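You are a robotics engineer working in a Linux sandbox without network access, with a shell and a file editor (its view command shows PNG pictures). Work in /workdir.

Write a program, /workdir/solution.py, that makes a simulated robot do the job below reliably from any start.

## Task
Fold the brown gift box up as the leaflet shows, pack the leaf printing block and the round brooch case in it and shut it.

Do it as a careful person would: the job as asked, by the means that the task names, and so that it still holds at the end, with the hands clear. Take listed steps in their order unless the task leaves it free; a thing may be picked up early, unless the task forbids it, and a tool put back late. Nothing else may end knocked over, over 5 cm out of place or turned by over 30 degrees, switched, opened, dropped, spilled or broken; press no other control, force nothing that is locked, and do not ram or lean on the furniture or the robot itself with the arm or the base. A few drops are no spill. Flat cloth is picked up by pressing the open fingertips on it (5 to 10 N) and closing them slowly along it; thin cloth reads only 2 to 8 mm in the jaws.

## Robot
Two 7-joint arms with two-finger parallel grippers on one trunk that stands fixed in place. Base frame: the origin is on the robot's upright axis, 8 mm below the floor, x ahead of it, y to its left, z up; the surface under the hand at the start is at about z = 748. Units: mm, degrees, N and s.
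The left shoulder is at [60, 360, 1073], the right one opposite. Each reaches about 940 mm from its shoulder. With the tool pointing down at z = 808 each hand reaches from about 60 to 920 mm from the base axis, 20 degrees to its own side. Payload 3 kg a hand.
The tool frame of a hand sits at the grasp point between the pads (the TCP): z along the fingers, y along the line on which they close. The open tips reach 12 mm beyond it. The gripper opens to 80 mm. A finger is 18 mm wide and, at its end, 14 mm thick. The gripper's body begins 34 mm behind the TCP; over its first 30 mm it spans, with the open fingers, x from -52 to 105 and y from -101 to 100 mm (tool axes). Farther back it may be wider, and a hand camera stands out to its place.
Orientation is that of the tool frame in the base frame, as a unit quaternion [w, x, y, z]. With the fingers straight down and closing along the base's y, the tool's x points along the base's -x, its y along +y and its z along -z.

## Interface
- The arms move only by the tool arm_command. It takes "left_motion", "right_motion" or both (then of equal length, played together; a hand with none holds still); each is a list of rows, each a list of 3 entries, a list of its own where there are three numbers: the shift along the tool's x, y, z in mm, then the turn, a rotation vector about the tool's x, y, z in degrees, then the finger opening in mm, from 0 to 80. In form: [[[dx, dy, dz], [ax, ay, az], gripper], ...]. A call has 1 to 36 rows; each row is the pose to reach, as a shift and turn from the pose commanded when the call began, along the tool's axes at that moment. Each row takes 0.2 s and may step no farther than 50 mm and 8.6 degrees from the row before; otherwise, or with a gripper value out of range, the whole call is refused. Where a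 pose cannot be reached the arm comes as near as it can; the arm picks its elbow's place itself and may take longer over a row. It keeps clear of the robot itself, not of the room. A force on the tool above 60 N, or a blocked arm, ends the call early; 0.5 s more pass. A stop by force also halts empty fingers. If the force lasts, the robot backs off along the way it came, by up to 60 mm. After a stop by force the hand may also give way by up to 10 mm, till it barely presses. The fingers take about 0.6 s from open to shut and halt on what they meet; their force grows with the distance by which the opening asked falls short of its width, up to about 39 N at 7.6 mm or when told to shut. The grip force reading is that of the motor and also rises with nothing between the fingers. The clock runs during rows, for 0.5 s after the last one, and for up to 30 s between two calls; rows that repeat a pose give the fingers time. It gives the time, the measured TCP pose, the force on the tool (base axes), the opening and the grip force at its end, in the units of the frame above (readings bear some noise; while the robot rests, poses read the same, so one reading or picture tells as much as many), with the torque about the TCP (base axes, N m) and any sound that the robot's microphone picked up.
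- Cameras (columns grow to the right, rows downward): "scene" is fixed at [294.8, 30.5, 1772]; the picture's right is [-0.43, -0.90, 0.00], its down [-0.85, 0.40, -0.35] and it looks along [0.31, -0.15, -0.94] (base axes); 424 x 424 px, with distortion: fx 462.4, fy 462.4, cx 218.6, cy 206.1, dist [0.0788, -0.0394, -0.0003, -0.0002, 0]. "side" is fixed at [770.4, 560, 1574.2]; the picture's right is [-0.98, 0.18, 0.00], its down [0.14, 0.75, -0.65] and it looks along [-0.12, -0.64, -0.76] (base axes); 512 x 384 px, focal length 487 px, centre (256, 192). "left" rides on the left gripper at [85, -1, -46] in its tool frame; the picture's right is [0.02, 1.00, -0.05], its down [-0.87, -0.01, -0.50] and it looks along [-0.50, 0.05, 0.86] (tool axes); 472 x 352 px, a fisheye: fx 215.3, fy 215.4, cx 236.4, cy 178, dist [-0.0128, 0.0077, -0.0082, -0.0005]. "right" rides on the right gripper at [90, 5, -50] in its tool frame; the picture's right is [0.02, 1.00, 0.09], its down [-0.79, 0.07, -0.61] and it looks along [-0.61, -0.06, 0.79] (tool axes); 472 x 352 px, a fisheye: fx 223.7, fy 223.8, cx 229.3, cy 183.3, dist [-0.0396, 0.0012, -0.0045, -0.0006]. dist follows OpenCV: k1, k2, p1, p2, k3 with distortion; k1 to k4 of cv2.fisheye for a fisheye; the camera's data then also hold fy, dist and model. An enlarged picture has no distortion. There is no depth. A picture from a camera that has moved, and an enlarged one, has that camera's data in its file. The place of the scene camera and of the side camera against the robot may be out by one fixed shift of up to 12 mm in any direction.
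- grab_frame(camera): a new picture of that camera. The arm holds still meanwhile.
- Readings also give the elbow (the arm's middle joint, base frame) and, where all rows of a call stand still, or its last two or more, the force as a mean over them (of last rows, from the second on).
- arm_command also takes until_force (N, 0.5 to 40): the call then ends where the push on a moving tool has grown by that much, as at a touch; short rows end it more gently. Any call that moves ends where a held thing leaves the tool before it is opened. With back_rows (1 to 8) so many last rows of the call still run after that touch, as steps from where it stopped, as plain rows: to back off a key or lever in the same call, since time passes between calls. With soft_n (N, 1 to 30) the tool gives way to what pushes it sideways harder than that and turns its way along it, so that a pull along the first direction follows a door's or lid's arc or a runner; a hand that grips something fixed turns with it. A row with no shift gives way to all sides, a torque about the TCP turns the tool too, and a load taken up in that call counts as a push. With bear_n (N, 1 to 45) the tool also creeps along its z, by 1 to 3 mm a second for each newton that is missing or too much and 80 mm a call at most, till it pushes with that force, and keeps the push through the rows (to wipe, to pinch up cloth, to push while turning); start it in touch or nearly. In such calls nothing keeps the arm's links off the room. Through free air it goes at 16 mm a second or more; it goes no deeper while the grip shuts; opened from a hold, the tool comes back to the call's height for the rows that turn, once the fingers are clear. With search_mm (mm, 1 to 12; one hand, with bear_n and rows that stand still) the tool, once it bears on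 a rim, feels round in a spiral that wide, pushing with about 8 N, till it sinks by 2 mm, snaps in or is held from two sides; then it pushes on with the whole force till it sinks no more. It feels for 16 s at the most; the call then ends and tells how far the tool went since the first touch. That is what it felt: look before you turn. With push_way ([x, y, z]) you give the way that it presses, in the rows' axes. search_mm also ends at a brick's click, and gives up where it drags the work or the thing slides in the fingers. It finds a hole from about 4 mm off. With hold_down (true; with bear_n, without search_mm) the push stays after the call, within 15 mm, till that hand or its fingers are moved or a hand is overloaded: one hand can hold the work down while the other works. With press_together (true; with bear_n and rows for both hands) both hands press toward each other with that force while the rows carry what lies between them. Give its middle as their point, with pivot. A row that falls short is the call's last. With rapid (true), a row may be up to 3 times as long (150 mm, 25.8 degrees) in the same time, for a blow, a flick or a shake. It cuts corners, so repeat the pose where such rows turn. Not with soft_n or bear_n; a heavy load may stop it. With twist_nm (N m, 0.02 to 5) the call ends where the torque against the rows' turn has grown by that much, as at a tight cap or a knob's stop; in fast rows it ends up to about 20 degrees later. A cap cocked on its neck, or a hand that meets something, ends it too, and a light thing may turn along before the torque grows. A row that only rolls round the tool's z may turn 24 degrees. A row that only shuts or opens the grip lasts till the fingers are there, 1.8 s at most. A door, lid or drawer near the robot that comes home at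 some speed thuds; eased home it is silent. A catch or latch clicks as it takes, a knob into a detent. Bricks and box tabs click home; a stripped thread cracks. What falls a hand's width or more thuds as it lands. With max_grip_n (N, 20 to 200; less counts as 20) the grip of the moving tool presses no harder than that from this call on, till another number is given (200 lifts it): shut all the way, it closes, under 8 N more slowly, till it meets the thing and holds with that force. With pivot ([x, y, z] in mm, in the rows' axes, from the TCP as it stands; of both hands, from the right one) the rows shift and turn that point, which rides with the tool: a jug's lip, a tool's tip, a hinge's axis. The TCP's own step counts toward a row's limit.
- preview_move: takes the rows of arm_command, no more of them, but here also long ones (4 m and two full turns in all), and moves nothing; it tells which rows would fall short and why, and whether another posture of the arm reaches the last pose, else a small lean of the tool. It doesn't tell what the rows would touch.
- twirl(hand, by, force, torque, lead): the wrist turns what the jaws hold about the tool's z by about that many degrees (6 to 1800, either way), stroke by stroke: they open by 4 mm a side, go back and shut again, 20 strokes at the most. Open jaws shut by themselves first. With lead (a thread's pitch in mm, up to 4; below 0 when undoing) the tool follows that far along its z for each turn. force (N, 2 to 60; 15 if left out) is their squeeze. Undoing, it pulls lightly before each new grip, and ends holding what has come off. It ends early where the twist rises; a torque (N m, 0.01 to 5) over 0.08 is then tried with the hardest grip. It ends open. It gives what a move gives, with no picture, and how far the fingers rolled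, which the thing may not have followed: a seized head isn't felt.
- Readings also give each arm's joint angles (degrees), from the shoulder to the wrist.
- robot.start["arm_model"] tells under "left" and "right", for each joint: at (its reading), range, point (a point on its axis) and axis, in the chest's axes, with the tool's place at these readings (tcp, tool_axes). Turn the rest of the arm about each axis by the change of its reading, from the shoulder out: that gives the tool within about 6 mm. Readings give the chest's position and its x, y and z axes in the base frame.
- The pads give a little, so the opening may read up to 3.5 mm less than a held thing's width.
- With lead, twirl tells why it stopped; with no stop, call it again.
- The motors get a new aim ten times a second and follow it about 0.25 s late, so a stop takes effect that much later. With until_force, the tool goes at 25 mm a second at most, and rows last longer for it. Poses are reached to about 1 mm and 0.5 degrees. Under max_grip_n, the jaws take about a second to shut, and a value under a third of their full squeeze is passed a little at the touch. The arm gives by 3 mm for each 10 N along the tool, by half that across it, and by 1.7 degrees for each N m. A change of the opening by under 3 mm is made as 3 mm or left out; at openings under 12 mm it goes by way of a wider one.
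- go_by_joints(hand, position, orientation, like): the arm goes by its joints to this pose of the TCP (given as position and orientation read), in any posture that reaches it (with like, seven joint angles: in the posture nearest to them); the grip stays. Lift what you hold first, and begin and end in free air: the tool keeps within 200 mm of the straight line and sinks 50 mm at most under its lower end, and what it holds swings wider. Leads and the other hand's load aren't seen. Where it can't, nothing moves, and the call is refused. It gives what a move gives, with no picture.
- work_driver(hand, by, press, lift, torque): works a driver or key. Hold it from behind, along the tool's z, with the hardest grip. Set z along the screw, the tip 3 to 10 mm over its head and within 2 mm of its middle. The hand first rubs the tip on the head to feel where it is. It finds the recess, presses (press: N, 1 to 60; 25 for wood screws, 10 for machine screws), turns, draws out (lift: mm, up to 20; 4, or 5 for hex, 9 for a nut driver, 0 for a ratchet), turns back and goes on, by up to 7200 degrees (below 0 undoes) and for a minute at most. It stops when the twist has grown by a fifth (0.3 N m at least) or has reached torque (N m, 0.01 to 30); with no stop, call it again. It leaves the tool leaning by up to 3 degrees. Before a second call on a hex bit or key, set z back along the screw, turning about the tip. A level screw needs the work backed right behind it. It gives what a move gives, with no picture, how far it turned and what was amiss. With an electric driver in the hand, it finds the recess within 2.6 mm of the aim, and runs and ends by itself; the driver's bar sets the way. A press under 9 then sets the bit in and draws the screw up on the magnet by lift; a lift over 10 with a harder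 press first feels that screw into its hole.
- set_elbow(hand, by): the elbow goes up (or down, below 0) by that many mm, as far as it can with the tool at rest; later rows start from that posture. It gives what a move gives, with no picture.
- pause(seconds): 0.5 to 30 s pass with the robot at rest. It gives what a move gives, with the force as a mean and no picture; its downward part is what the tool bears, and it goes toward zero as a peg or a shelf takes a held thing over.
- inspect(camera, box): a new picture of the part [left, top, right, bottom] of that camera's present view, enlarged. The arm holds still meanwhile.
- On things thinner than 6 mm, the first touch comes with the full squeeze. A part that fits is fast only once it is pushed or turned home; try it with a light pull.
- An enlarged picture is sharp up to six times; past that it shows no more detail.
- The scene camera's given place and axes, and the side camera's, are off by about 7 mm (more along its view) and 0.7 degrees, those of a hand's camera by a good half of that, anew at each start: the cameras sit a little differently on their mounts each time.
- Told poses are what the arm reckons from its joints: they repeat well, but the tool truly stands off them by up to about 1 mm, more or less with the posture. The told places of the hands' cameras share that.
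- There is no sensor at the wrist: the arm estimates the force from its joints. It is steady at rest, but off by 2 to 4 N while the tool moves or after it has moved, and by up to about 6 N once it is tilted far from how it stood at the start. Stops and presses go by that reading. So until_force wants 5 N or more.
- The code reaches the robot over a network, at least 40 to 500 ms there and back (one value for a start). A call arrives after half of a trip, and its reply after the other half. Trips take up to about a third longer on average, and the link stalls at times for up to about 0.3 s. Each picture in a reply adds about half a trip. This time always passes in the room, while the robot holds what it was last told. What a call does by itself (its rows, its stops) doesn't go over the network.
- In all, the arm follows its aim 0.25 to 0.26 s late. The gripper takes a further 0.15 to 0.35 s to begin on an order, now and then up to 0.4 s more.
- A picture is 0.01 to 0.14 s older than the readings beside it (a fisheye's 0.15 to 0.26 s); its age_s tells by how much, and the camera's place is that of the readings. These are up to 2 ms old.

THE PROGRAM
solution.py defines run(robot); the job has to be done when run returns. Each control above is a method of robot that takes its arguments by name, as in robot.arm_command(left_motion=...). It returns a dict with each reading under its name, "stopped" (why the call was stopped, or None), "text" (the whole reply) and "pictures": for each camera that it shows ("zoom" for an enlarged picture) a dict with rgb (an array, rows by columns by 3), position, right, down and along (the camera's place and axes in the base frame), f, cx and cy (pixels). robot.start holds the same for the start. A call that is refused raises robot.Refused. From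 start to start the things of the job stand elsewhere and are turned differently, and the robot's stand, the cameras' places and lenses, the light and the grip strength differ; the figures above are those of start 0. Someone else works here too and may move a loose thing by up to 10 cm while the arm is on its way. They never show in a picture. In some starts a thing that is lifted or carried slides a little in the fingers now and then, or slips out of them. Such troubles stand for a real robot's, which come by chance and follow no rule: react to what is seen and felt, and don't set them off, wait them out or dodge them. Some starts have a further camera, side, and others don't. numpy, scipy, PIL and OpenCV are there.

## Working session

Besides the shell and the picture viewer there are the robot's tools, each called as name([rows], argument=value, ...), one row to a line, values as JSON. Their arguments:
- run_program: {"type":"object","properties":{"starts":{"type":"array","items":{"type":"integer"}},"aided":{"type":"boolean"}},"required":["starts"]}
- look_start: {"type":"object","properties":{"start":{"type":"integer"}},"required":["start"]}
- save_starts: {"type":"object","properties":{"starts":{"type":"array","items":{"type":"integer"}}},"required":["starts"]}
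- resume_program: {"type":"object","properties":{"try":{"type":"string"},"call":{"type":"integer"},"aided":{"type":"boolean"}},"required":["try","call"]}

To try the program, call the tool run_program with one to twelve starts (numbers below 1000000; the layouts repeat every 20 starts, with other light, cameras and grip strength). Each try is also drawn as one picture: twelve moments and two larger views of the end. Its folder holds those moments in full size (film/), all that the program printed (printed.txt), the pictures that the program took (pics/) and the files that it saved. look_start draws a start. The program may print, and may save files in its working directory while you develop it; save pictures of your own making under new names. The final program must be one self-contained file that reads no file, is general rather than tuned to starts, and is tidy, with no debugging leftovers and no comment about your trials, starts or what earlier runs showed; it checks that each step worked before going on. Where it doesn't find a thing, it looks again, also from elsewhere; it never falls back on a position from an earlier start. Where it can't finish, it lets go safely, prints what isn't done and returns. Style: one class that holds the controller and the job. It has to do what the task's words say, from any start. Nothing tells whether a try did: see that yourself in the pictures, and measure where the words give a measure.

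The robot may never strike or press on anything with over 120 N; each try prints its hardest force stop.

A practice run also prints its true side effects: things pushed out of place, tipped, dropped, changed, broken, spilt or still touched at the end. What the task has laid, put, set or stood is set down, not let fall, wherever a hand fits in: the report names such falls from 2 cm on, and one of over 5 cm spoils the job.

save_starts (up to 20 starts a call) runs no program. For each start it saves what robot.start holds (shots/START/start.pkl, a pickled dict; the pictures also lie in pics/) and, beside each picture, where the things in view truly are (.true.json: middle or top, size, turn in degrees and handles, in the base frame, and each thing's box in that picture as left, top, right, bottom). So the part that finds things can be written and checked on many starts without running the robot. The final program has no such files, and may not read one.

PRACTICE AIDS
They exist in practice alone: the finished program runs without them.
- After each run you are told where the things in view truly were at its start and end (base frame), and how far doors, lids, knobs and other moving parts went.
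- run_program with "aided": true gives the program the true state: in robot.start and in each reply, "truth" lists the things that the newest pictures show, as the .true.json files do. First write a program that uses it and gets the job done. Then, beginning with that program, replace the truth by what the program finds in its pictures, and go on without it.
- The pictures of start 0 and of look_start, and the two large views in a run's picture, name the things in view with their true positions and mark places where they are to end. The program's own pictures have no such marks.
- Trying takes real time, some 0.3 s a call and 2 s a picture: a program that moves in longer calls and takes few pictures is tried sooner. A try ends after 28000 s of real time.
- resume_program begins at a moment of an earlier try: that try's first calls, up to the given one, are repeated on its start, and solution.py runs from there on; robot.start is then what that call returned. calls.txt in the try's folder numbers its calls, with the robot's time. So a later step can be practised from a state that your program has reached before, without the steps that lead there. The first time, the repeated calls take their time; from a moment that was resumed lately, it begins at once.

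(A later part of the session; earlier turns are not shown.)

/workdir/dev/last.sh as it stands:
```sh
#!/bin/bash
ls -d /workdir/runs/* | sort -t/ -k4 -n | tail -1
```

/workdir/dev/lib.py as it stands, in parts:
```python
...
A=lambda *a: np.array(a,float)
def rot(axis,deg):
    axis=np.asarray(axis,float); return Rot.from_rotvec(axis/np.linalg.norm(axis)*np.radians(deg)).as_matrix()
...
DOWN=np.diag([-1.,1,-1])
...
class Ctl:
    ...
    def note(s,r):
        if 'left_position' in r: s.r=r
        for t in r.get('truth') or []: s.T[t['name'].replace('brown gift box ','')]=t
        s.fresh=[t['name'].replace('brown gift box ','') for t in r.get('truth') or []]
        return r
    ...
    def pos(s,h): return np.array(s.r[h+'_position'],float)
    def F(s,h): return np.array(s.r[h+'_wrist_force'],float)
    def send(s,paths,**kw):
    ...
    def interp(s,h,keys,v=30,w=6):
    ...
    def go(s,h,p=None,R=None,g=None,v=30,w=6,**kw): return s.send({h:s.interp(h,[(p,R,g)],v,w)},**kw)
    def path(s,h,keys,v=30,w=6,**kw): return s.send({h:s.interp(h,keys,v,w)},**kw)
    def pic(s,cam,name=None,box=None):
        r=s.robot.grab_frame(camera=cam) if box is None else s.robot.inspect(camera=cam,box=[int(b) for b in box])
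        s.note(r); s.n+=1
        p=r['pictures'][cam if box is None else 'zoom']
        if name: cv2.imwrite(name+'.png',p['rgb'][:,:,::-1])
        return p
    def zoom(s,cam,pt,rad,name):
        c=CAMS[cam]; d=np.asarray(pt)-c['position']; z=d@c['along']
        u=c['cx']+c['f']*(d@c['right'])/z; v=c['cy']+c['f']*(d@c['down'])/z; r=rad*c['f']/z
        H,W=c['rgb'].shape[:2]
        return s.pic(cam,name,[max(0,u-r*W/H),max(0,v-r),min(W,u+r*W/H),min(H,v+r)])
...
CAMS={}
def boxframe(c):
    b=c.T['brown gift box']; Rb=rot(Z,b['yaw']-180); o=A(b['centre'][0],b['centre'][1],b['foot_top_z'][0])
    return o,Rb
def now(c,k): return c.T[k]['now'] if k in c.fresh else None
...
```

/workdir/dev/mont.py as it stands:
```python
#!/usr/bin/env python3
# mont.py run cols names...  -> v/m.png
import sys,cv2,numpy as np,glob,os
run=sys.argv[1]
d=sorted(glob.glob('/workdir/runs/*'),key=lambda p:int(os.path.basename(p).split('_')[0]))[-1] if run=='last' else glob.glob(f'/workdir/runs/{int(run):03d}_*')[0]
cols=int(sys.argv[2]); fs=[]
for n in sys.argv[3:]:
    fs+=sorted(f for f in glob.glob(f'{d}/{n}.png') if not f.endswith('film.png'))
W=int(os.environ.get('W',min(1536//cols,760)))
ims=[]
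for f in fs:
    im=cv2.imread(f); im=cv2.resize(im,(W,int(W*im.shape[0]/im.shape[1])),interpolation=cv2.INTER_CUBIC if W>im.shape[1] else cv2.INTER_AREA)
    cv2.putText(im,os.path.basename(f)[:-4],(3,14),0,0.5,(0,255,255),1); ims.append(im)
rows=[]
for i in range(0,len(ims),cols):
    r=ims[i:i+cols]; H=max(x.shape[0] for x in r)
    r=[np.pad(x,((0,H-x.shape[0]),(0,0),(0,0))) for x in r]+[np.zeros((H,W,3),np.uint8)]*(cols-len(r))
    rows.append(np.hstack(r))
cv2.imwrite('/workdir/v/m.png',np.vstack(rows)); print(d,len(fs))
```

run_program(starts=[4], aided=true)

```text
start 4: the program ran to its end; ended at 134 s after 48 calls; force stops 0; side effects: gift box is still touched; picture: runs/012_start4/film.png
truly, at the start (base frame, mm): brown gift box middle [436.0, -230.0, 736.0], turned -172.0 degrees; leaf printing block middle [464.0, 168.0, 755.0], turned -127.0 degrees; brown gift box inside top [436.0, -232.0, 737.0], turned -172.0 degrees; round brooch case middle [418.0, 233.0, 755.0], turned 130.0 degrees; brown gift box left side middle [536.0, -216.0, 736.0], turned to -0.0 degrees (shut 90.0, open 0.0); brown gift box left back ear middle [551.0, -320.0, 736.0], turned to 0.0 degrees (shut 90.0, open 0.0); gift box leaflet middle [773.0, -202.0, 867.0], turned -98.0 degrees; brown gift box back wall middle [451.0, -335.0, 736.0], turned to -0.0 degrees (shut 90.0, open 0.0); brown gift box left front ear middle [520.0, -109.0, 736.0], turned to -0.0 degrees (shut 90.0, open 0.0); goods board middle [431.0, 209.0, 741.0], turned -151.0 degrees; brown gift box front wall middle [420.0, -125.0, 736.0], turned to -0.0 degrees (shut 90.0, open 0.0); brown gift box left lid wing middle [556.0, -425.0, 736.0], turned to 0.0 degrees (shut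 90.0, open 0.0); brown gift box wall top middle [416.0, -98.0, 736.0], turned to -0.0 degrees (shut 90.0, open 0.0); brown gift box right side middle [336.0, -245.0, 736.0], turned to -0.0 degrees (shut 90.0, open 0.0); brown gift box lid middle [466.0, -435.0, 736.0], turned to 0.0 degrees (shut 90.0, open 0.0); brown gift box right back ear middle [351.0, -350.0, 736.0], turned to 0.0 degrees (shut 90.0, open 0.0)
truly, at the end (base frame, mm): brown gift box middle [442.0, -229.0, 736.0], turned -173.0 degrees; leaf printing block middle [464.0, 168.0, 755.0], turned -127.0 degrees; brown gift box inside top [442.0, -231.0, 737.0], turned -173.0 degrees; round brooch case middle [418.0, 233.0, 755.0], turned 130.0 degrees; brown gift box left back ear middle [554.0, -322.0, 737.0], turned to 0.0 degrees (shut 90.0, open 0.0); brown gift box back wall middle [454.0, -335.0, 736.0], turned to 0.0 degrees (shut 90.0, open 0.0); brown gift box right side middle [362.0, -238.0, 760.0], turned to 81.5 degrees (shut 90.0, open 0.0); brown gift box left side middle [542.0, -217.0, 737.0], turned to 1.3 degrees (shut 90.0, open 0.0); brown gift box right front ear middle [341.0, -134.0, 759.0], turned to -18.5 degrees (shut 90.0, open 0.0); brown gift box right back ear middle [366.0, -343.0, 759.0], turned to -18.5 degrees (shut 90.0, open 0.0); brown gift box left lid wing middle [557.0, -427.0, 736.0], turned to 0.1 degrees (shut 90.0, open 0.0); brown gift box lid middle [466.0, -435.0, 736.0], turned to -0.0 degrees (shut 90.0, open 0.0); brown gift box left front ear middle [529.0, -110.0, 737.0], turned to -0.0 degrees (shut 90.0, open 0.0); brown gift box front wall middle [429.0, -123.0, 736.0], turned to -0.0 degrees (shut 90.0, open 0.0); brown gift box wall top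 middle [426.0, -96.0, 736.0], turned to -0.0 degrees (shut 90.0, open 0.0); brown gift box right lid wing middle [376.0, -449.0, 736.0], turned to 0.0 degrees (shut 90.0, open 0.0)
truly, parts that move: brown gift box left side turns from 90 (shut) to 0 (open) degrees: -0 at the start, -0 to 2.3 on the way, 1.3 at the end; brown gift box left back ear turns from 90 (shut) to 0 (open) degrees: 0 at the start, 0 to 0 on the way, 0 at the end; brown gift box back wall turns from 90 (shut) to 0 (open) degrees: -0 at the start, -0 to 0.8 on the way, 0 at the end; brown gift box left front ear turns from 90 (shut) to 0 (open) degrees: -0 at the start, -0 to -0 on the way, -0 at the end; brown gift box front wall turns from 90 (shut) to 0 (open) degrees: -0 at the start, -0 to -0 on the way, -0 at the end; brown gift box left lid wing turns from 90 (shut) to 0 (open) degrees: 0 at the start, 0 to 0.1 on the way, 0.1 at the end; brown gift box wall top turns from 90 (shut) to 0 (open) degrees: -0 at the start, -0 to -0 on the way, -0 at the end; brown gift box right side turns from 90 (shut) to 0 (open) degrees: -0 at the start, -0 to 148.1 on the way, 81.5 at the end
7 edge L [-138.8   20.5   14.5] [-6.5  2.3  5.1] [0. 0.] [-0.0]
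8 3 L [-138.5   20.7   14.5] [-6.1  1.2  1.3] [0. 0.] [-0.0]
9 10 L [-137.2   21.1   19. ] [-6.9 -0.2 -1.6] [ 1.  -0.1] [5.0]
10 20 L [-135.3   21.9   27. ] [-6.1  3.9 -2.4] [ 2.  -0.3] [9.5]
11 30 L [-132.4   22.4   34.6] [-10.7   4.1  -1.8] [3.1 0.6] [14.2]
12 35 L [-128.9   22.6   38.9] [-10.4   3.2  -1.2] [4.1 0.4] [22.4]
13 40 L [-124.3   22.5   42.8] [-9.6  3.5  0.4] [ 4.  -0.6] [35.1]
14 45 L [-120.4   22.5   47.5] [-8.4  0.4  0.6] [5.1 0.3] [41.5]
15 off L [-147.9   22.1   48.1] [ 0.8 -0.9 -0.8] [5.1 0.3] [16.1]
17 60 L [-112.5   23.3   47.7] [-4.6  2.1 -1.3] [5.1 0.3] [54.8]
   rest 25.2 25.2
20 75 L [-100.8   23.3   52.8] [-4.   1.2 -0.5] [6.1 0.2] [70.3]
   rest 34.7 34.7
23 90 L [-87.8  22.5  55.3] [-4.3  1.  -1.9] [6.1 0.2] [86.6]
   rest 43.6 43.6
26 105 L [-76.3  22.   55.2] [-5.7  0.8  2. ] [6.1 0.2] [101.9]
   rest 51.1 51.1
29 120 L [-65.7  21.4  52.1] [-4.7 -0.5  3.2] [6.1 0.2] [117.1]
   rest 59.6 59.6
32 135 L [-56.8  21.5  45.7] [-3.6 -1.2  2.7] [6.1 0.2] [133.0]
   rest 68.0 68.0
35 150 L [-52.   21.4  40.3] [-8.   1.7 10.4] [6.1 0.2] [140.6]
   rest 75.3 75.3
38 165 L [-47.8  21.3  34.4] [-11.8   5.6  19.3] [6.1 0.2] [148.1]
   rest 81.5 81.5
```

```bash
cd /workdir
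W=700 dev/mont.py last 2 a; sed -n 18,26p $(dev/last.sh)/calls.txt
cat > dev/e4.py <<'EOF'
def run(robot):
    c=Ctl(robot)
    z0=734.3
    def B(*p):
        o,Rb=boxframe(c); o[2]=z0; return o+Rb@A(*p)
    o,Rb=boxframe(c)
    def log(t): print(c.n,t,'L',Rb.T@(c.pos('left')-o),Rb.T@c.F('left'),(Rb.T@(B(0,0,0)-o))[:2],[now(c,k) for k in ('right side','right front ear','right back ear')],c.F('right'))
    def P(a,push,d):
        a=np.radians(a)
        if a<=np.pi/2: return B(-76.5-49.5*np.cos(a)-1.5*np.sin(a)-14+push,20,max(12,12+1.5+49.5*np.sin(a)-1.5*np.cos(a)-d))
        r=49.5-d
        return B(-76.5-r*np.cos(a)-1.5*np.sin(a)-14+push,20,12+1.5+r*np.sin(a)-1.5*np.cos(a))
    log('start')
    t=time.time()
    for a,hold in ((100,0),(100,0),(100,10),(100,30),(100,0),(130,0),(130,30)):
        a0=now(c,'right side')
        c.go('left',P(a0,-6,8),v=10)
        c.path('left',[(P(b,3*np.clip((70-b)/30,0,1),8),) for b in np.linspace(a0,a,int((a-a0)/5)+2)]); log(a)
        if hold: c.note(robot.pause(seconds=hold)); log('held')
        c.path('left',[(P(b,0,8),) for b in np.linspace(a,min(a,90)-5,5)]+[(B(-150,20,55),)],v=15); print('  rest',now(c,'right side'))
    print(time.time()-t,c.r['time_s'])
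EOF
cat dev/lib.py dev/e4.py > solution.py
```

```text
/workdir/runs/012_start4 1
18 35.1 s arm_command
19 40.8 s pause
20 42.3 s arm_command
21 45.1 s arm_command
22 47.4 s arm_command
23 53.1 s pause
24 54.4 s arm_command
25 57.7 s arm_command
26 60.1 s arm_command
```

View /workdir/v/m.png

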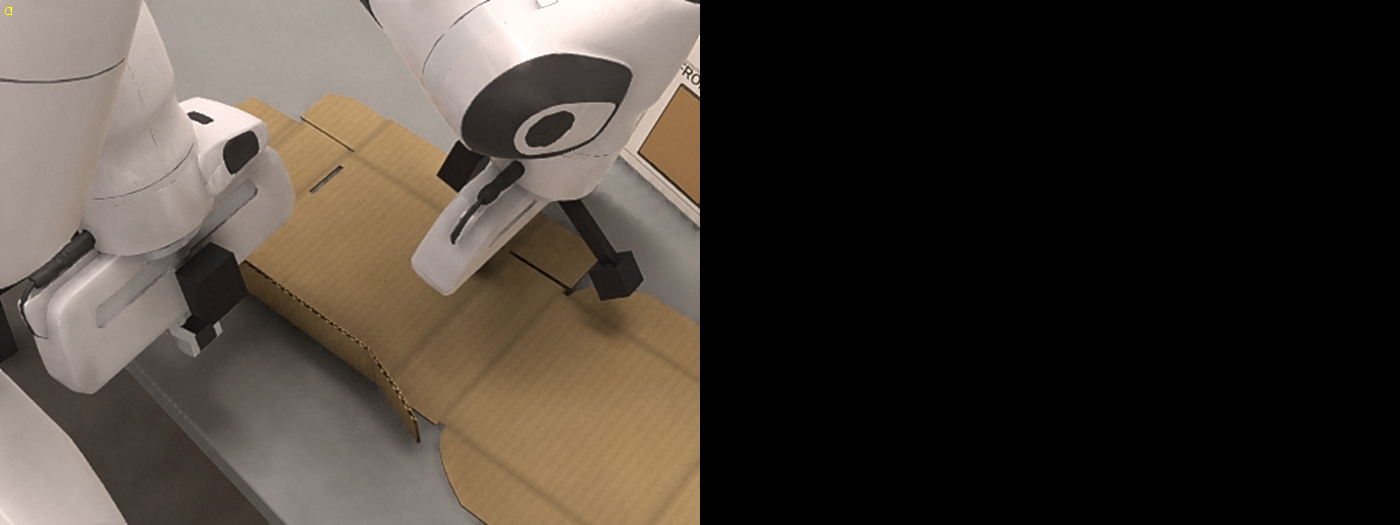

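resume_program(try="012_start4", call=22, aided=true)

```text
start 4: the program ran to its end; ended at 168 s after 24 calls; force stops 0; side effects: gift box is still touched; picture: runs/013_start4/film.png
truly, at the start (base frame, mm): brown gift box middle [436.0, -230.0, 736.0], turned -172.0 degrees; leaf printing block middle [464.0, 168.0, 755.0], turned -127.0 degrees; brown gift box inside top [436.0, -232.0, 737.0], turned -172.0 degrees; round brooch case middle [418.0, 233.0, 755.0], turned 130.0 degrees; brown gift box left side middle [536.0, -216.0, 736.0], turned to -0.0 degrees (shut 90.0, open 0.0); brown gift box left back ear middle [551.0, -320.0, 736.0], turned to 0.0 degrees (shut 90.0, open 0.0); gift box leaflet middle [773.0, -202.0, 867.0], turned -98.0 degrees; brown gift box back wall middle [451.0, -335.0, 736.0], turned to -0.0 degrees (shut 90.0, open 0.0); brown gift box left front ear middle [520.0, -109.0, 736.0], turned to -0.0 degrees (shut 90.0, open 0.0); goods board middle [431.0, 209.0, 741.0], turned -151.0 degrees; brown gift box front wall middle [420.0, -125.0, 736.0], turned to -0.0 degrees (shut 90.0, open 0.0); brown gift box left lid wing middle [556.0, -425.0, 736.0], turned to 0.0 degrees (shut 90.0, open 0.0); brown gift box wall top middle [416.0, -98.0, 736.0], turned to -0.0 degrees (shut 90.0, open 0.0); brown gift box right side middle [336.0, -245.0, 736.0], turned to -0.0 degrees (shut 90.0, open 0.0); brown gift box lid middle [466.0, -435.0, 736.0], turned to 0.0 degrees (shut 90.0, open 0.0); brown gift box right back ear middle [351.0, -350.0, 736.0], turned to 0.0 degrees (shut 90.0, open 0.0)
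truly, at the end (base frame, mm): brown gift box middle [442.0, -229.0, 736.0], turned -174.0 degrees; leaf printing block middle [464.0, 168.0, 755.0], turned -127.0 degrees; brown gift box inside top [442.0, -230.0, 737.0], turned -174.0 degrees; round brooch case middle [418.0, 233.0, 755.0], turned 130.0 degrees; brown gift box left back ear middle [554.0, -322.0, 737.0], turned to 0.0 degrees (shut 90.0, open 0.0); brown gift box back wall middle [454.0, -334.0, 736.0], turned to 0.0 degrees (shut 90.0, open 0.0); brown gift box right side middle [360.0, -238.0, 760.0], turned to 75.1 degrees (shut 90.0, open 0.0); brown gift box left side middle [543.0, -217.0, 737.0], turned to 1.3 degrees (shut 90.0, open 0.0); brown gift box right front ear middle [348.0, -131.0, 760.0], turned to -0.0 degrees (shut 90.0, open 0.0); brown gift box right back ear middle [372.0, -343.0, 760.0], turned to 0.0 degrees (shut 90.0, open 0.0); brown gift box left lid wing middle [556.0, -427.0, 736.0], turned to 0.1 degrees (shut 90.0, open 0.0); brown gift box lid middle [465.0, -434.0, 736.0], turned to -0.0 degrees (shut 90.0, open 0.0); brown gift box left front ear middle [530.0, -110.0, 737.0], turned to -0.0 degrees (shut 90.0, open 0.0); brown gift box front wall middle [430.0, -123.0, 736.0], turned to -0.0 degrees (shut 90.0, open 0.0); brown gift box wall top middle [427.0, -95.0, 736.0], turned to -0.0 degrees (shut 90.0, open 0.0); brown gift box right lid wing middle [375.0, -448.0, 736.0], turned to -0.0 degrees (shut 90.0, open 0.0)
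truly, parts that move: brown gift box left side turns from 90 (shut) to 0 (open) degrees: -0 at the start, -0 to 2.3 on the way, 1.3 at the end; brown gift box left back ear turns from 90 (shut) to 0 (open) degrees: 0 at the start, 0 to 0 on the way, 0 at the end; brown gift box back wall turns from 90 (shut) to 0 (open) degrees: -0 at the start, -0 to 0.8 on the way, 0 at the end; brown gift box left front ear turns from 90 (shut) to 0 (open) degrees: -0 at the start, -0 to -0 on the way, -0 at the end; brown gift box front wall turns from 90 (shut) to 0 (open) degrees: -0 at the start, -0 to -0 on the way, -0 at the end; brown gift box left lid wing turns from 90 (shut) to 0 (open) degrees: 0 at the start, 0 to 0.1 on the way, 0.1 at the end; brown gift box wall top turns from 90 (shut) to 0 (open) degrees: -0 at the start, -0 to -0 on the way, -0 at the end; brown gift box right side turns from 90 (shut) to 0 (open) degrees: -0 at the start, -0 to 128.2 on the way, 75.1 at the end
0 start L [-148.7   20.3   55.4] [ 0.2 -0.3  0.4] [0. 0.] [34.7, -0.0, 0.0] [ 0.8 -0.3 20.8]
2 100 L [-86.1  20.2  55.5] [-4.8  2.3  0.7] [ 1.  -0.1] [96.3, -0.0, 0.0] [ 0.6 -0.9 21.7]
  rest 48.2
5 100 L [-85.3  19.7  56. ] [-5.  -1.   1.8] [ 1.  -0.1] [97.1, -0.0, 0.0] [ 0.8 -0.5 21.5]
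  rest 51.0
8 100 L [-85.9  19.4  55.7] [-5.  -1.4  1.4] [ 1.  -0.1] [96.1, -0.0, 0.0] [ 0.7 -0.5 21.3]
8 held L [-85.7  19.7  55.7] [-4.6 -0.6  1.1] [ 1.  -0.1] [96.2, -0.0, 0.0] [ 0.8 -0.6 21.2]
  rest 55.5
11 100 L [-84.7  19.7  55.5] [-4.6 -0.4  0.5] [ 1.  -0.1] [97.6, -0.0, 0.0] [ 0.6 -0.4 21.3]
11 held L [-84.6  20.2  55.4] [-4.1  0.5  0.9] [ 1.  -0.1] [97.5, -0.0, 0.0] [ 0.7 -0.4 21.3]
  rest 56.9
14 100 L [-84.8  19.7  56.2] [-3.1 -2.3  2. ] [ 1.  -0.1] [96.9, -0.0, 0.0] [ 0.5 -0.1 21.4]
  rest 56.9
17 130 L [-64.2  19.6  48.4] [-2.2 -0.1  2.7] [ 1.  -0.1] [128.2, -0.0, 0.0] [ 0.4 -0.7 21.2]
  rest 65.4
20 130 L [-65.1  19.6  47.9] [-2.2  0.1  3. ] [ 1.  -0.1] [127.1, -0.0, 0.0] [ 0.5 -0.5 21.7]
20 held L [-64.9  19.8  47.7] [-2.2  1.9  2.6] [ 1.  -0.1] [127.5, -0.0, 0.0] [ 0.4 -0.7 21.4]
  rest 75.1
112.908775806427 168.2
```

```bash
cd /workdir
cat > dev/cam.py <<'EOF'
import numpy as np,cv2,pickle,json,glob
def project(c,P):
    d=np.asarray(P,float)-c['position']; x=d@c['right']; y=d@c['down']; z=d@c['along']
    m=c.get('model'); k=c.get('dist')
    if m=='fisheye':
        r=np.hypot(x,y)+1e-9; t=np.arctan2(r,z); s=t*(1+k[0]*t**2+k[1]*t**4+k[2]*t**6+k[3]*t**8)/r; a,b=x*s,y*s
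    else:
        a,b=x/z,y/z
        if k is not None:
            r2=a*a+b*b; s=1+k[0]*r2+k[1]*r2**2+k[4]*r2**3
            a,b=a*s+2*k[2]*a*b+k[3]*(r2+2*a*a),b*s+k[2]*(r2+2*b*b)+2*k[3]*a*b
    return np.stack([c['cx']+c['f']*a,c['cy']+c.get('fy',c['f'])*b],-1)
def load(s):
    d=pickle.load(open(f'/workdir/shots/{s}/start.pkl','rb')); T={}
    for f in glob.glob(f'/workdir/shots/{s}/pics/*.true.json'):
        for th in json.load(open(f))['things']: T[th['name']]=th
    return d,T
EOF
cd dev; python3 -c "
from cam import *
ims=[]
for s in range(20):
    d,T=load(s); c=d['pictures']['scene']; z=T['brown gift box']['foot_top_z'][0]
    xs=np.arange(1100,100,-3.5); ys=np.arange(550,-750,-3.5)
    P=np.stack([*np.meshgrid(xs,ys,indexing='ij'),np.full((len(xs),len(ys)),z)],-1)
    uv=project(c,P).astype(np.float32); im=cv2.remap(c['rgb'],uv[...,0],uv[...,1],cv2.INTER_LINEAR)
    for x in range(200,1100,100): cv2.line(im,(0,int((1100-x)/3.5)),(8,int((1100-x)/3.5)),(255,255,0)); cv2.putText(im,str(x),(9,int((1100-x)/3.5)+3),0,.3,(255,255,0))
    cv2.line(im,(157,0),(157,300),(0,255,0)); cv2.putText(im,str(s),(330,20),0,.6,(255,0,0),2)
    ims.append(im)
cv2.imwrite('/workdir/v/m.png',np.vstack([np.hstack(ims[i*4:i*4+4]) for i in range(5)])[:,:,::-1])
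"
```

```text
(no output)
```

View /workdir/v/m.png

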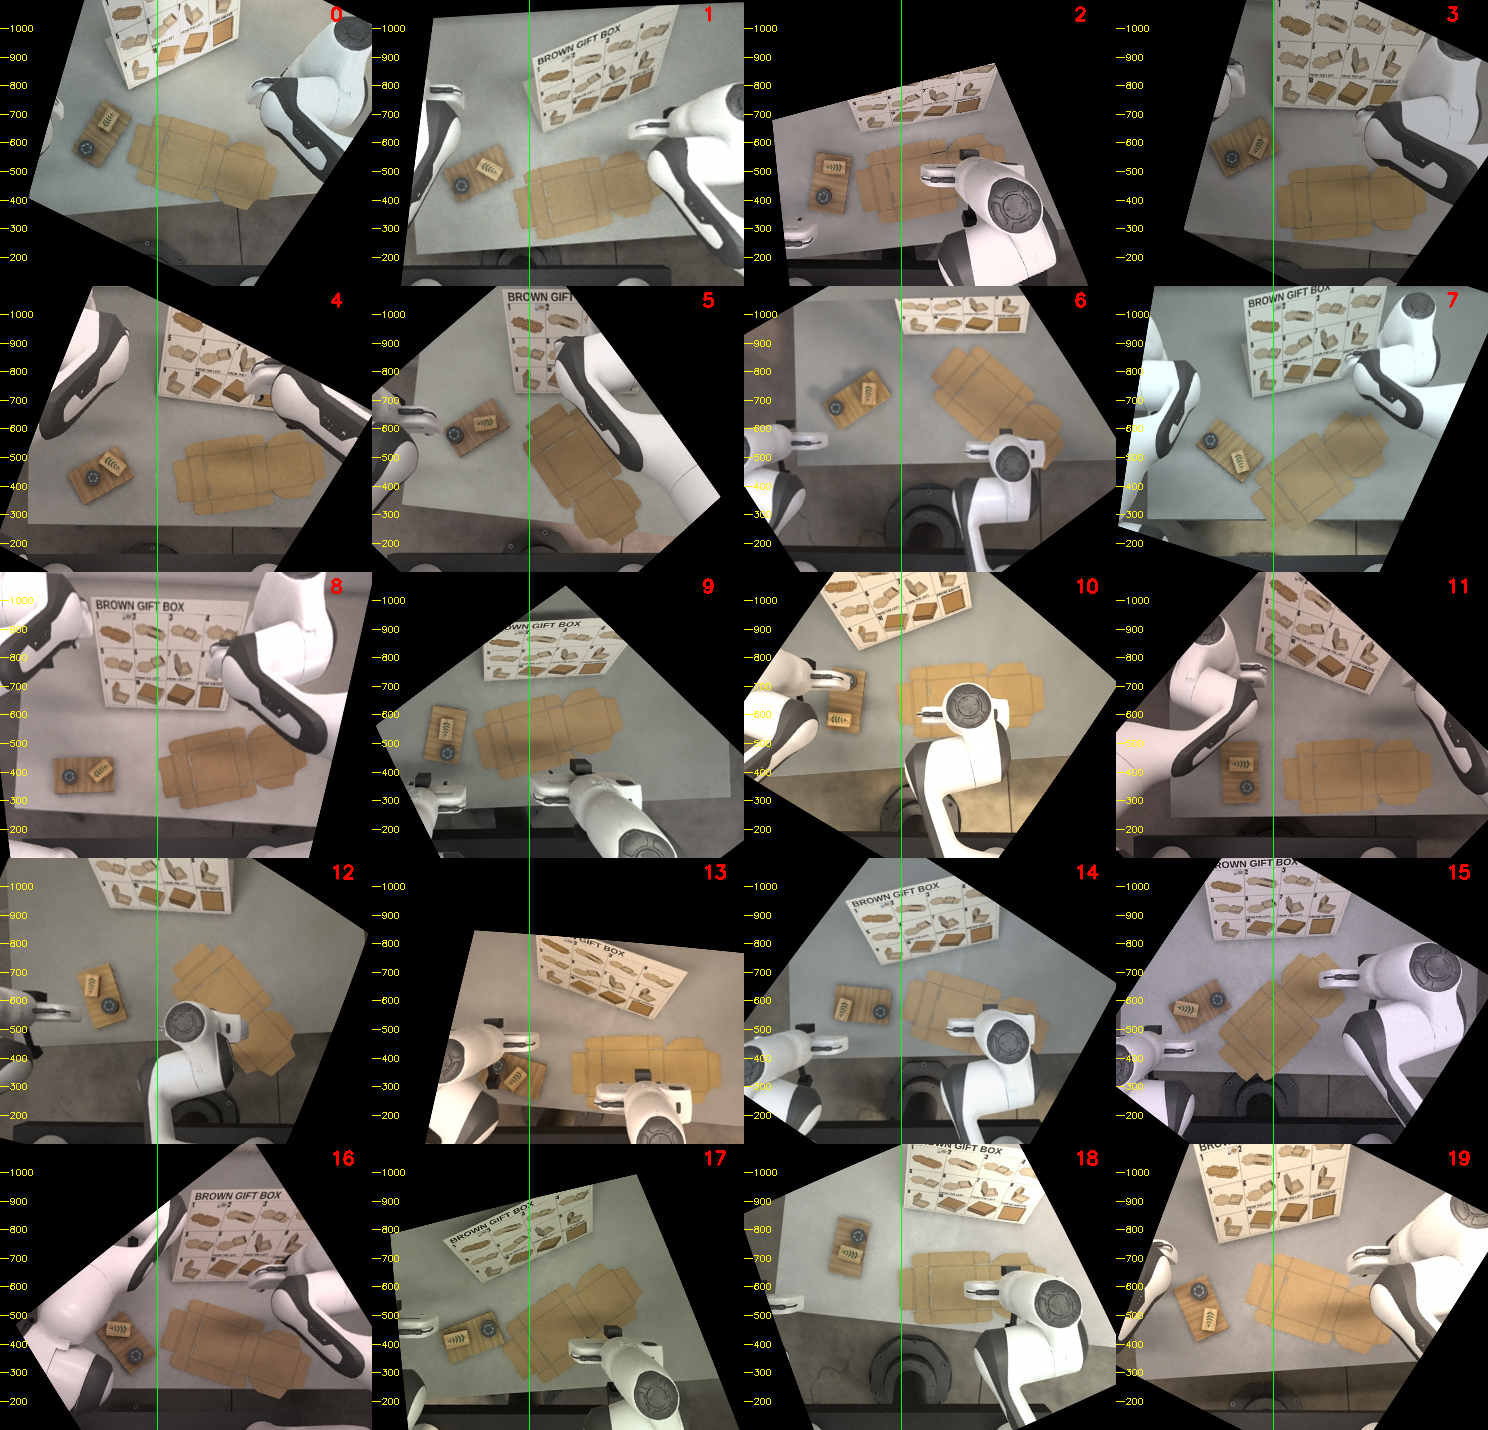

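```bash
cd /workdir
cat > dev/job.py <<'EOF'
sind=lambda a: np.sin(np.radians(a)); cosd=lambda a: np.cos(np.radians(a))
TIP=12.3
OWN={'left':1,'right':-1}
def tool(yaw,lx=0,ly=0): return rot(Y,lx)@rot(X,-ly)@rot(Z,yaw)@DOWN
class Job(Ctl):
    def __init__(s,robot,z0=None):
        super().__init__(robot); CAMS.update(robot.start['pictures'])
        s.z0=z0 or boxframe(s)[0][2]+.3; s.look()
    def look(s):
        s.o,s.Rb=boxframe(s); s.o[2]=s.z0
        P=[];Q=[]
        for k,q in (('front wall',(0,81.5)),('back wall',(0,-81.5)),('left side',(76.5,0)),('right side',(-76.5,0))):
            if k in s.fresh: P.append(s.T[k]['pivot'][:2]);Q.append(q)
        if len(P)>=3:
            P=np.array(P+[s.o[:2]]);Q=np.array(Q+[(0,0)]); p=(P-P.mean(0))@A(1,0)+1j*((P-P.mean(0))@A(0,1)); q=(Q-Q.mean(0))@A(1,0)+1j*((Q-Q.mean(0))@A(0,1))
            s.Rb=rot(Z,np.degrees(np.angle((p*q.conj()).sum()))); s.o[:2]=P.mean(0)-s.Rb[:2,:2]@Q.mean(0)
    def B(s,*p): return s.o+s.Rb@A(*p)
    def key(s,P,R,g,q=(0,0,TIP)): return (s.B(*(np.asarray(P,float)-R@A(*q))),s.Rb@R,g)
    def log(s,t,h=None):
        print(s.n,t,f"{s.r['time_s']:.0f}s",'' if h is None else f"{s.Rb.T@(s.pos(h)-s.o)} F{s.Rb.T@s.F(h)} w{s.r[h+'_width']}",s.short())
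    def short(s):
        b=s.T['brown gift box']; ab={'left side':'Ls','right side':'Rs','left front ear':'Lfe','right front ear':'Rfe','left back ear':'Lbe','right back ear':'Rbe','front wall':'fw','wall top':'wt','inner wall':'iw','back wall':'bw','lid':'lid','left lid wing':'Lw','right lid wing':'Rw','lid flap':'fl'}
        if not hasattr(s,'last'): s.last={}
        out=[]
        for k,a in ab.items():
            if k in s.fresh and abs(s.T[k]['now']-s.last.get(k,0))>=1: out.append(f"{a}={s.T[k]['now']:.0f}"); s.last[k]=s.T[k]['now']
        bb=f"[{b['centre'][0]:.0f},{b['centre'][1]:.0f},{b['centre'][2]:.0f},{b['yaw']:.0f},t{b['tilt']}]"
        if bb!=s.last.get('b'): out.append(bb); s.last['b']=bb
        return ' '.join(out)
    def up(s,h,z=110):
        p=s.p[h].copy(); p[2]=max(p[2],s.z0+z); return (p,)
    def travel(s,h,key,z=110,v=45):
        p=key[0].copy(); p[2]=max(p[2],s.z0+z)
        rows=s.interp(h,[s.up(h,z),(p,key[1],key[2]),(key[0]+A(0,0,8),),key],v,8.4)
        s.send({h:rows})
    def park(s,h): s.travel(h,s.key((0,OWN[h]*330,150),tool(-90*OWN[h],0,15*OWN[h]),s.g[h]))
    def hold(s,h,y,x=0,g=80,lean=15,press=12):
        R=tool(-90*OWN[h],0,lean*OWN[h]); q=(9,0,TIP)
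        s.travel(h,s.key((x,y,8),R,g,q)); s.path(h,[s.key((x,y,3-press),R,g,q)],v=4)
    def lift_side(s,h,side,y):
        R=tool(-90*OWN[h],2.5*side,15*OWN[h]); q=(9,40*np.sign(R[0,1])*side,TIP)
        def K(a,pre,dz=0):
            r=49.5-pre
            return s.key((side*(76.5+r*cosd(a)+.9*sind(a)),y,1.5+r*sind(a)-.9*cosd(a)+dz),R,80,q)
        s.travel(h,K(0,-6,4)); s.path(h,[K(0,-6,-1),K(0,4.5,-1)],v=2.5); s.log('edge',h)
        s.path(h,[K(a,4.5+a/55) for a in range(4,57,4)]); s.log('lifted',h)
        s.path(h,[K(50,-8),K(40,-15)],v=8); s.log('rest')
    def over_side(s,h,side,y,a0=24,top=136,hold=14):
        R=tool(-90*OWN[h],0,15*OWN[h]); g=40; q=(9,g/2*np.sign(R[0,1])*side,TIP)
        def K(a,pre=0,d=11):
            if a<=90: return s.key((side*(76.5+49.5*cosd(a)+1.5*sind(a)-pre),y,1.5+49.5*sind(a)-1.5*cosd(a)-d),R,g,q)
            r=49.5-d
            return s.key((side*(76.5+r*cosd(a)+1.5*sind(a)),y,1.5+r*sind(a)-1.5*cosd(a)),R,g,q)
        s.travel(h,K(a0,-8))
        s.path(h,[K(a,2*np.clip((90-a)/30,0,1)) for a in np.linspace(a0,top,18)]); s.log('over',h)
        s.note(s.robot.pause(seconds=hold)); s.n+=1
        s.path(h,[K(a) for a in np.linspace(top,65,6)]); s.log('rest')
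    def ear(s,h,side,gap=12):
        e=OWN[h]; R=tool(-90*e)
        K=lambda x,y,g,z=28: s.key((side*x,e*y,z),R,g)
        s.travel(h,K(112,108,0))
        s.path(h,[K(92,108,0),K(78,104,0),K(72,93,0)],v=6); s.log('swept',h)
        s.path(h,[K(72,93,44),K(72,93,44)]); s.log('opened',h)
        s.path(h,[K(73,58,44)],v=6); s.log('in',h)
        s.path(h,[K(73,58,28)]*3+[K(73,52,28)]+[K(72,52,gap)]*4,v=6); s.log('pinch',h)
        s.path(h,[K(72,52,36)]*3+[K(73,75,36),K(73,97,36)],v=12); s.log('rest',h)
EOF
cat > dev/e5.py <<'EOF'
def run(robot):
    j=Job(robot)
    j.hold('left',65); j.log('hold','left')
    for side in (1,-1): j.lift_side('right',side,-45); j.look()
    j.hold('left',168); j.look()
    for side in (-1,1): j.over_side('right',side,0); j.look()
    for side in (1,-1): j.ear('right',side); j.look()
    j.zoom('side',j.B(0,0,0),200,'a')
EOF
cat dev/lib.py dev/job.py dev/e5.py > solution.py
```

```text
(no output)
```

run_program(starts=[4], aided=true)

```text
start 4: the program ran to its end; ended at 107 s after 33 calls; force stops 0; side effects: gift box inner is still touched; gift box right back ear is still touched; picture: runs/014_start4/film.png
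truly, at the start (base frame, mm): brown gift box middle [436.0, -230.0, 736.0], turned -172.0 degrees; leaf printing block middle [464.0, 168.0, 755.0], turned -127.0 degrees; brown gift box inside top [436.0, -232.0, 737.0], turned -172.0 degrees; round brooch case middle [418.0, 233.0, 755.0], turned 130.0 degrees; brown gift box left side middle [536.0, -216.0, 736.0], turned to -0.0 degrees (shut 90.0, open 0.0); brown gift box left back ear middle [551.0, -320.0, 736.0], turned to 0.0 degrees (shut 90.0, open 0.0); gift box leaflet middle [773.0, -202.0, 867.0], turned -98.0 degrees; brown gift box back wall middle [451.0, -335.0, 736.0], turned to -0.0 degrees (shut 90.0, open 0.0); brown gift box left front ear middle [520.0, -109.0, 736.0], turned to -0.0 degrees (shut 90.0, open 0.0); goods board middle [431.0, 209.0, 741.0], turned -151.0 degrees; brown gift box front wall middle [420.0, -125.0, 736.0], turned to -0.0 degrees (shut 90.0, open 0.0); brown gift box left lid wing middle [556.0, -425.0, 736.0], turned to 0.0 degrees (shut 90.0, open 0.0); brown gift box wall top middle [416.0, -98.0, 736.0], turned to -0.0 degrees (shut 90.0, open 0.0); brown gift box right side middle [336.0, -245.0, 736.0], turned to -0.0 degrees (shut 90.0, open 0.0); brown gift box lid middle [466.0, -435.0, 736.0], turned to 0.0 degrees (shut 90.0, open 0.0); brown gift box right back ear middle [351.0, -350.0, 736.0], turned to 0.0 degrees (shut 90.0, open 0.0)
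truly, at the end (base frame, mm): brown gift box middle [437.0, -230.0, 736.0], turned -172.0 degrees; leaf printing block middle [464.0, 168.0, 755.0], turned -127.0 degrees; brown gift box inside top [438.0, -232.0, 738.0], turned -172.0 degrees; round brooch case middle [418.0, 233.0, 755.0], turned 130.0 degrees; brown gift box inner wall middle [414.0, -70.0, 736.0], turned to 0.2 degrees (shut 90.0, open 0.0); brown gift box wall top middle [418.0, -97.0, 736.0], turned to -0.2 degrees (shut 90.0, open 0.0); brown gift box right back ear middle [391.0, -343.0, 757.0], turned to 3.6 degrees (shut 90.0, open 0.0); brown gift box front wall middle [422.0, -125.0, 736.0], turned to 0.3 degrees (shut 90.0, open 0.0); brown gift box right front ear middle [358.0, -133.0, 757.0], turned to -1.2 degrees (shut 90.0, open 0.0); brown gift box left front ear middle [502.0, -112.0, 760.0], turned to -1.2 degrees (shut 90.0, open 0.0); brown gift box right side middle [375.0, -239.0, 757.0], turned to 121.8 degrees (shut 90.0, open 0.0); brown gift box back wall middle [453.0, -335.0, 736.0], turned to -1.3 degrees (shut 90.0, open 0.0); brown gift box right lid wing middle [378.0, -451.0, 736.0], turned to 0.1 degrees (shut 90.0, open 0.0); brown gift box lid middle [467.0, -435.0, 736.0], turned to 1.0 degrees (shut 90.0, open 0.0); brown gift box left back ear middle [531.0, -323.0, 761.0], turned to 3.6 degrees (shut 90.0, open 0.0); brown gift box left side middle [517.0, -218.0, 761.0], turned to 79.5 degrees (shut 90.0, open 0.0)
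truly, parts that move: brown gift box left side turns from 90 (shut) to 0 (open) degrees: -0 at the start, -0 to 134 on the way, 79.5 at the end; brown gift box left back ear turns from 90 (shut) to 0 (open) degrees: 0 at the start, 0 to 15.6 on the way, 3.6 at the end; brown gift box back wall turns from 90 (shut) to 0 (open) degrees: -0 at the start, -10.4 to -0 on the way, -1.3 at the end; brown gift box left front ear turns from 90 (shut) to 0 (open) degrees: -0 at the start, -1.3 to -0 on the way, -1.2 at the end; brown gift box front wall turns from 90 (shut) to 0 (open) degrees: -0 at the start, -0 to 1.4 on the way, 0.3 at the end; brown gift box left lid wing turns from 90 (shut) to 0 (open) degrees: 0 at the start, 0 to 0 on the way, 0 at the end; brown gift box wall top turns from 90 (shut) to 0 (open) degrees: -0 at the start, -0.3 to 0.8 on the way, -0.2 at the end; brown gift box right side turns from 90 (shut) to 0 (open) degrees: -0 at the start, -0 to 133.9 on the way, 121.8 at the end
2 hold 5s [-0.4 60.  17. ] F[-4.5  8.1 26.4] w79.8 [436,-230,736,-172,t0]
4 edge 11s [ 85.6 -39.4  17.5] F[ 9.3  0.1 -0.7] w80.2 
5 lifted 15s [ 65.2 -40.3  55.9] F[ 6.5 -1.9  2.5] w80.2 Ls=54 [435,-231,736,-172,t0]
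6 rest 16s  Ls=23
8 edge 21s [-85.5 -39.   15.9] F[-8.3 -0.2 10.5] w80.2 
9 lifted 24s [-67.3 -40.2  53.5] F[-13.4  -2.3   8.6] w80.2 Rs=50 [436,-231,736,-172,t0]
10 rest 26s  Rs=21
14 over 36s [-30.3   5.7  44.6] F[-3.5  0.   1.9] w40.3 Rs=134
16 rest 53s  Rs=80
18 over 60s [30.9  5.9 44.7] F[3.4 1.9 1. ] w40.7 Ls=133
20 rest 77s  Ls=80
22 swept 82s [ 73.4 -96.4  41.9] F[ 4.9 -9.6  2.8] w0.0 Ls=121 Lbe=16 fw=1 bw=-8 lid=6 [436,-231,739,-172,t2]
23 opened 83s [ 75.8 -96.4  42.4] F[ 10.5 -10.4   0.8] w42.9 Ls=126 Lfe=-1 bw=-10 [424,-232,740,-175,t2]
24 in 85s [ 73.5 -58.8  41.7] F[ 2.  -3.8  3.1] w44.1 Ls=134 Lbe=1 fw=0 bw=-0 lid=0 [424,-232,736,-175,t0]
25 pinch 88s [ 72.3 -51.3  40.9] F[ 1.9 -1.6  2.2] w11.8 Ls=112
26 rest 90s [ 73.1 -96.2  41. ] F[3.3 3.9 1.9] w35.3 Ls=125
28 swept 98s [-74.5 -97.2  41.2] F[ -5.7 -11.1   2.1] w0.0 Ls=80 Rs=117 Lbe=4 Rbe=18 fw=1 bw=-8 lid=6 [424,-232,739,-175,t2]
29 opened 100s [-78.  -99.4  41.7] F[-8.7 -5.9  2.4] w42.9 Rs=123 Rfe=-1 bw=-10 lid=8 [435,-231,740,-172,t2]
30 in 102s [-73.3 -59.2  40.7] F[-1.7 -3.7  2.5] w44.1 Rs=133 Rbe=2 fw=0 bw=-1 lid=1 [437,-230,736,-172,t0]
31 pinch 104s [-72.4 -51.9  40.5] F[-2.6  1.2 -0.3] w11.4 Rs=110 Rbe=4 bw=-0 lid=0
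32 rest 107s [-74.2 -96.2  40.2] F[-2.2  2.8  2.5] w35.3 Rs=122 bw=-1 lid=1
```

```bash
cd /workdir; head -8 $(dev/last.sh)/printed.txt | cut -c1-220; W=600 dev/mont.py last 2 a 'film/07*'
```

```text
2 hold 5s [-0.4 60.  17. ] F[-4.5  8.1 26.4] w79.8 [436,-230,736,-172,t0]
4 edge 11s [ 85.6 -39.4  17.5] F[ 9.3  0.1 -0.7] w80.2 
5 lifted 15s [ 65.2 -40.3  55.9] F[ 6.5 -1.9  2.5] w80.2 Ls=54 [435,-231,736,-172,t0]
6 rest 16s  Ls=23
8 edge 21s [-85.5 -39.   15.9] F[-8.3 -0.2 10.5] w80.2 
9 lifted 24s [-67.3 -40.2  53.5] F[-13.4  -2.3   8.6] w80.2 Rs=50 [436,-231,736,-172,t0]
10 rest 26s  Rs=21
14 over 36s [-30.3   5.7  44.6] F[-3.5  0.   1.9] w40.3 Rs=134
/workdir/runs/014_start4 2
```

View /workdir/v/m.png

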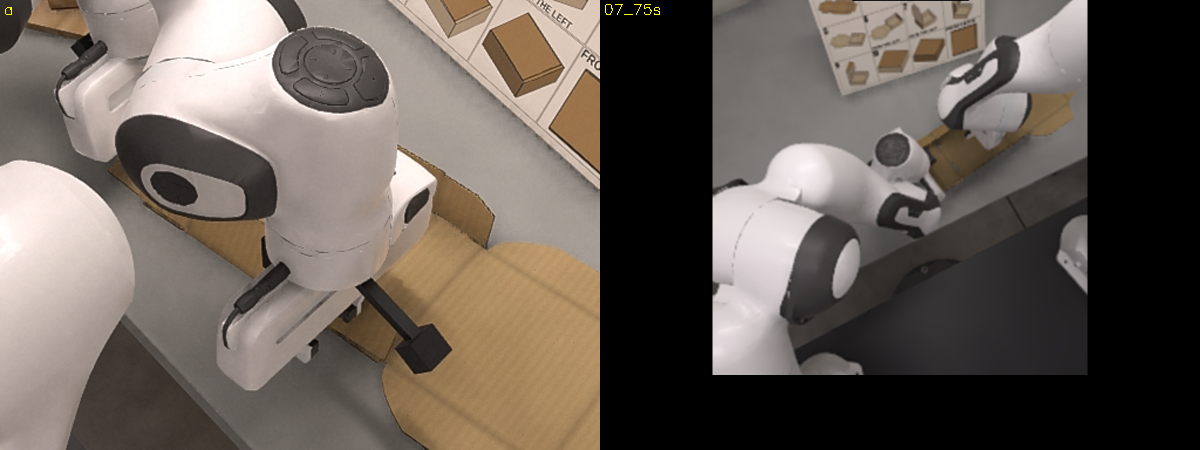

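```bash
cd /workdir
python3 - <<'EOF'
s=open('dev/job.py').read()
i=s.index('    def ear(')
s=s[:i]+'''    def roll_margin(s,h,p,yaw):
        az=np.degrees(np.arctan2(p[1]-360*OWN[h],p[0]-60)); yb=np.degrees(np.arctan2(s.Rb[1,0],s.Rb[0,0]))
        return 164-abs(OWN[h]*(yaw+yb-az)+45)
    def ear(s,h,side,top=150,hold=6):
        e=OWN[h]; sg=side*e; H=A(side*77.5,e*78.3,31)
        y0=max((-270,-90,90,270),key=lambda y:min(s.roll_margin(h,s.B(*H),y+sg*a) for a in (25,top+5)))
        def K(a,g,out=0):
            return s.key(H+rot(Z,sg*a)@A(side*out,e*41,0),tool(y0+sg*max(a+5,25)),g)
        s.travel(h,K(0,36,5))
        s.path(h,[K(0,13,5)]*3+[K(0,13)]); s.log('in',h)
        s.path(h,[K(a,5) for a in np.linspace(5,top,20)],w=8.5); s.log('turned',h)
        s.wait(hold)
        s.path(h,[K(a,5) for a in np.linspace(top,85,9)]+[K(85,30)]*2,w=8.5); s.log('rest',h)
    def wait(s,t): s.note(s.robot.pause(seconds=t)); s.n+=1; s.save()
    def save(s):
        s.saved[s.n]=pickle.dumps((s.p,s.R,s.g,s.z0)); pickle.dump(s.saved,open('state.pkl','wb'))
    def send(s,*a,**k):
        r=super().send(*a,**k); s.save(); return r
'''
s=s.replace("def __init__(s,robot,z0=None):","def __init__(s,robot,z0=None,resume=None):")
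s=s.replace("s.z0=z0 or boxframe(s)[0][2]+.3; s.look()","""s.z0=z0 or boxframe(s)[0][2]+.3; s.saved={}
        if resume:
            import glob; s.saved=pickle.load(open(glob.glob(f'/workdir/runs/{resume[0]:03d}_*/state.pkl')[0],'rb')); s.n=resume[1]
            s.p,s.R,s.g,s.z0=pickle.loads(s.saved[s.n])
        s.look()""")
s=s.replace("""        rows=s.interp(h,[s.up(h,z),(p,key[1],key[2]),(key[0]+A(0,0,8),),key],v,8.4)
""","""        def split(R,p):
            zt=R[:,2]; ax=np.cross(-Z,zt); L=Rot.from_rotvec(ax/max(np.linalg.norm(ax),1e-9)*np.arccos(np.clip(-zt[2],-1,1)))
            M=L.as_matrix().T@R@DOWN; yaw=np.degrees(np.arctan2(M[1,0],M[0,0]))
            mid=np.degrees(np.arctan2(p[1]-360*OWN[h],p[0]-60))-45*OWN[h]
            return L.as_rotvec(),(yaw-mid+180)%360-180+mid
        p0=s.up(h,z)[0]; l0,y0=split(s.R[h],p0); l1,y1=split(key[1],p)
        n=max(1,int(np.ceil(max(np.linalg.norm(p-p0)/v,np.hypot(y1-y0,np.degrees(np.linalg.norm(l1-l0)))/8.))))
        mids=[(p0+(p-p0)*t,Rot.from_rotvec(l0+(l1-l0)*t).as_matrix()@rot(Z,y0+(y1-y0)*t)@DOWN,key[2]) for t in np.arange(1,n+1)/n]
        rows=s.interp(h,[(p0,)]+mids+[(key[0]+A(0,0,8),),key],v,8.5)
""")
open('dev/job.py','w').write(s)
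EOF
cat > dev/e5.py <<'EOF'
def run(robot):
    j=Job(robot,734.3); j.n=20; j.p['left'][2]-=11
    for side in (1,-1): j.ear('right',side); j.look()
    j.hold('right',-170); j.look()
    for side in (1,-1): j.ear('left',side); j.look()
    j.park('left')
    j.log('end')
    j.pic('side','a',[100,50,400,300])
EOF
cat dev/lib.py dev/job.py dev/e5.py > solution.py
```

```text
(no output)
```

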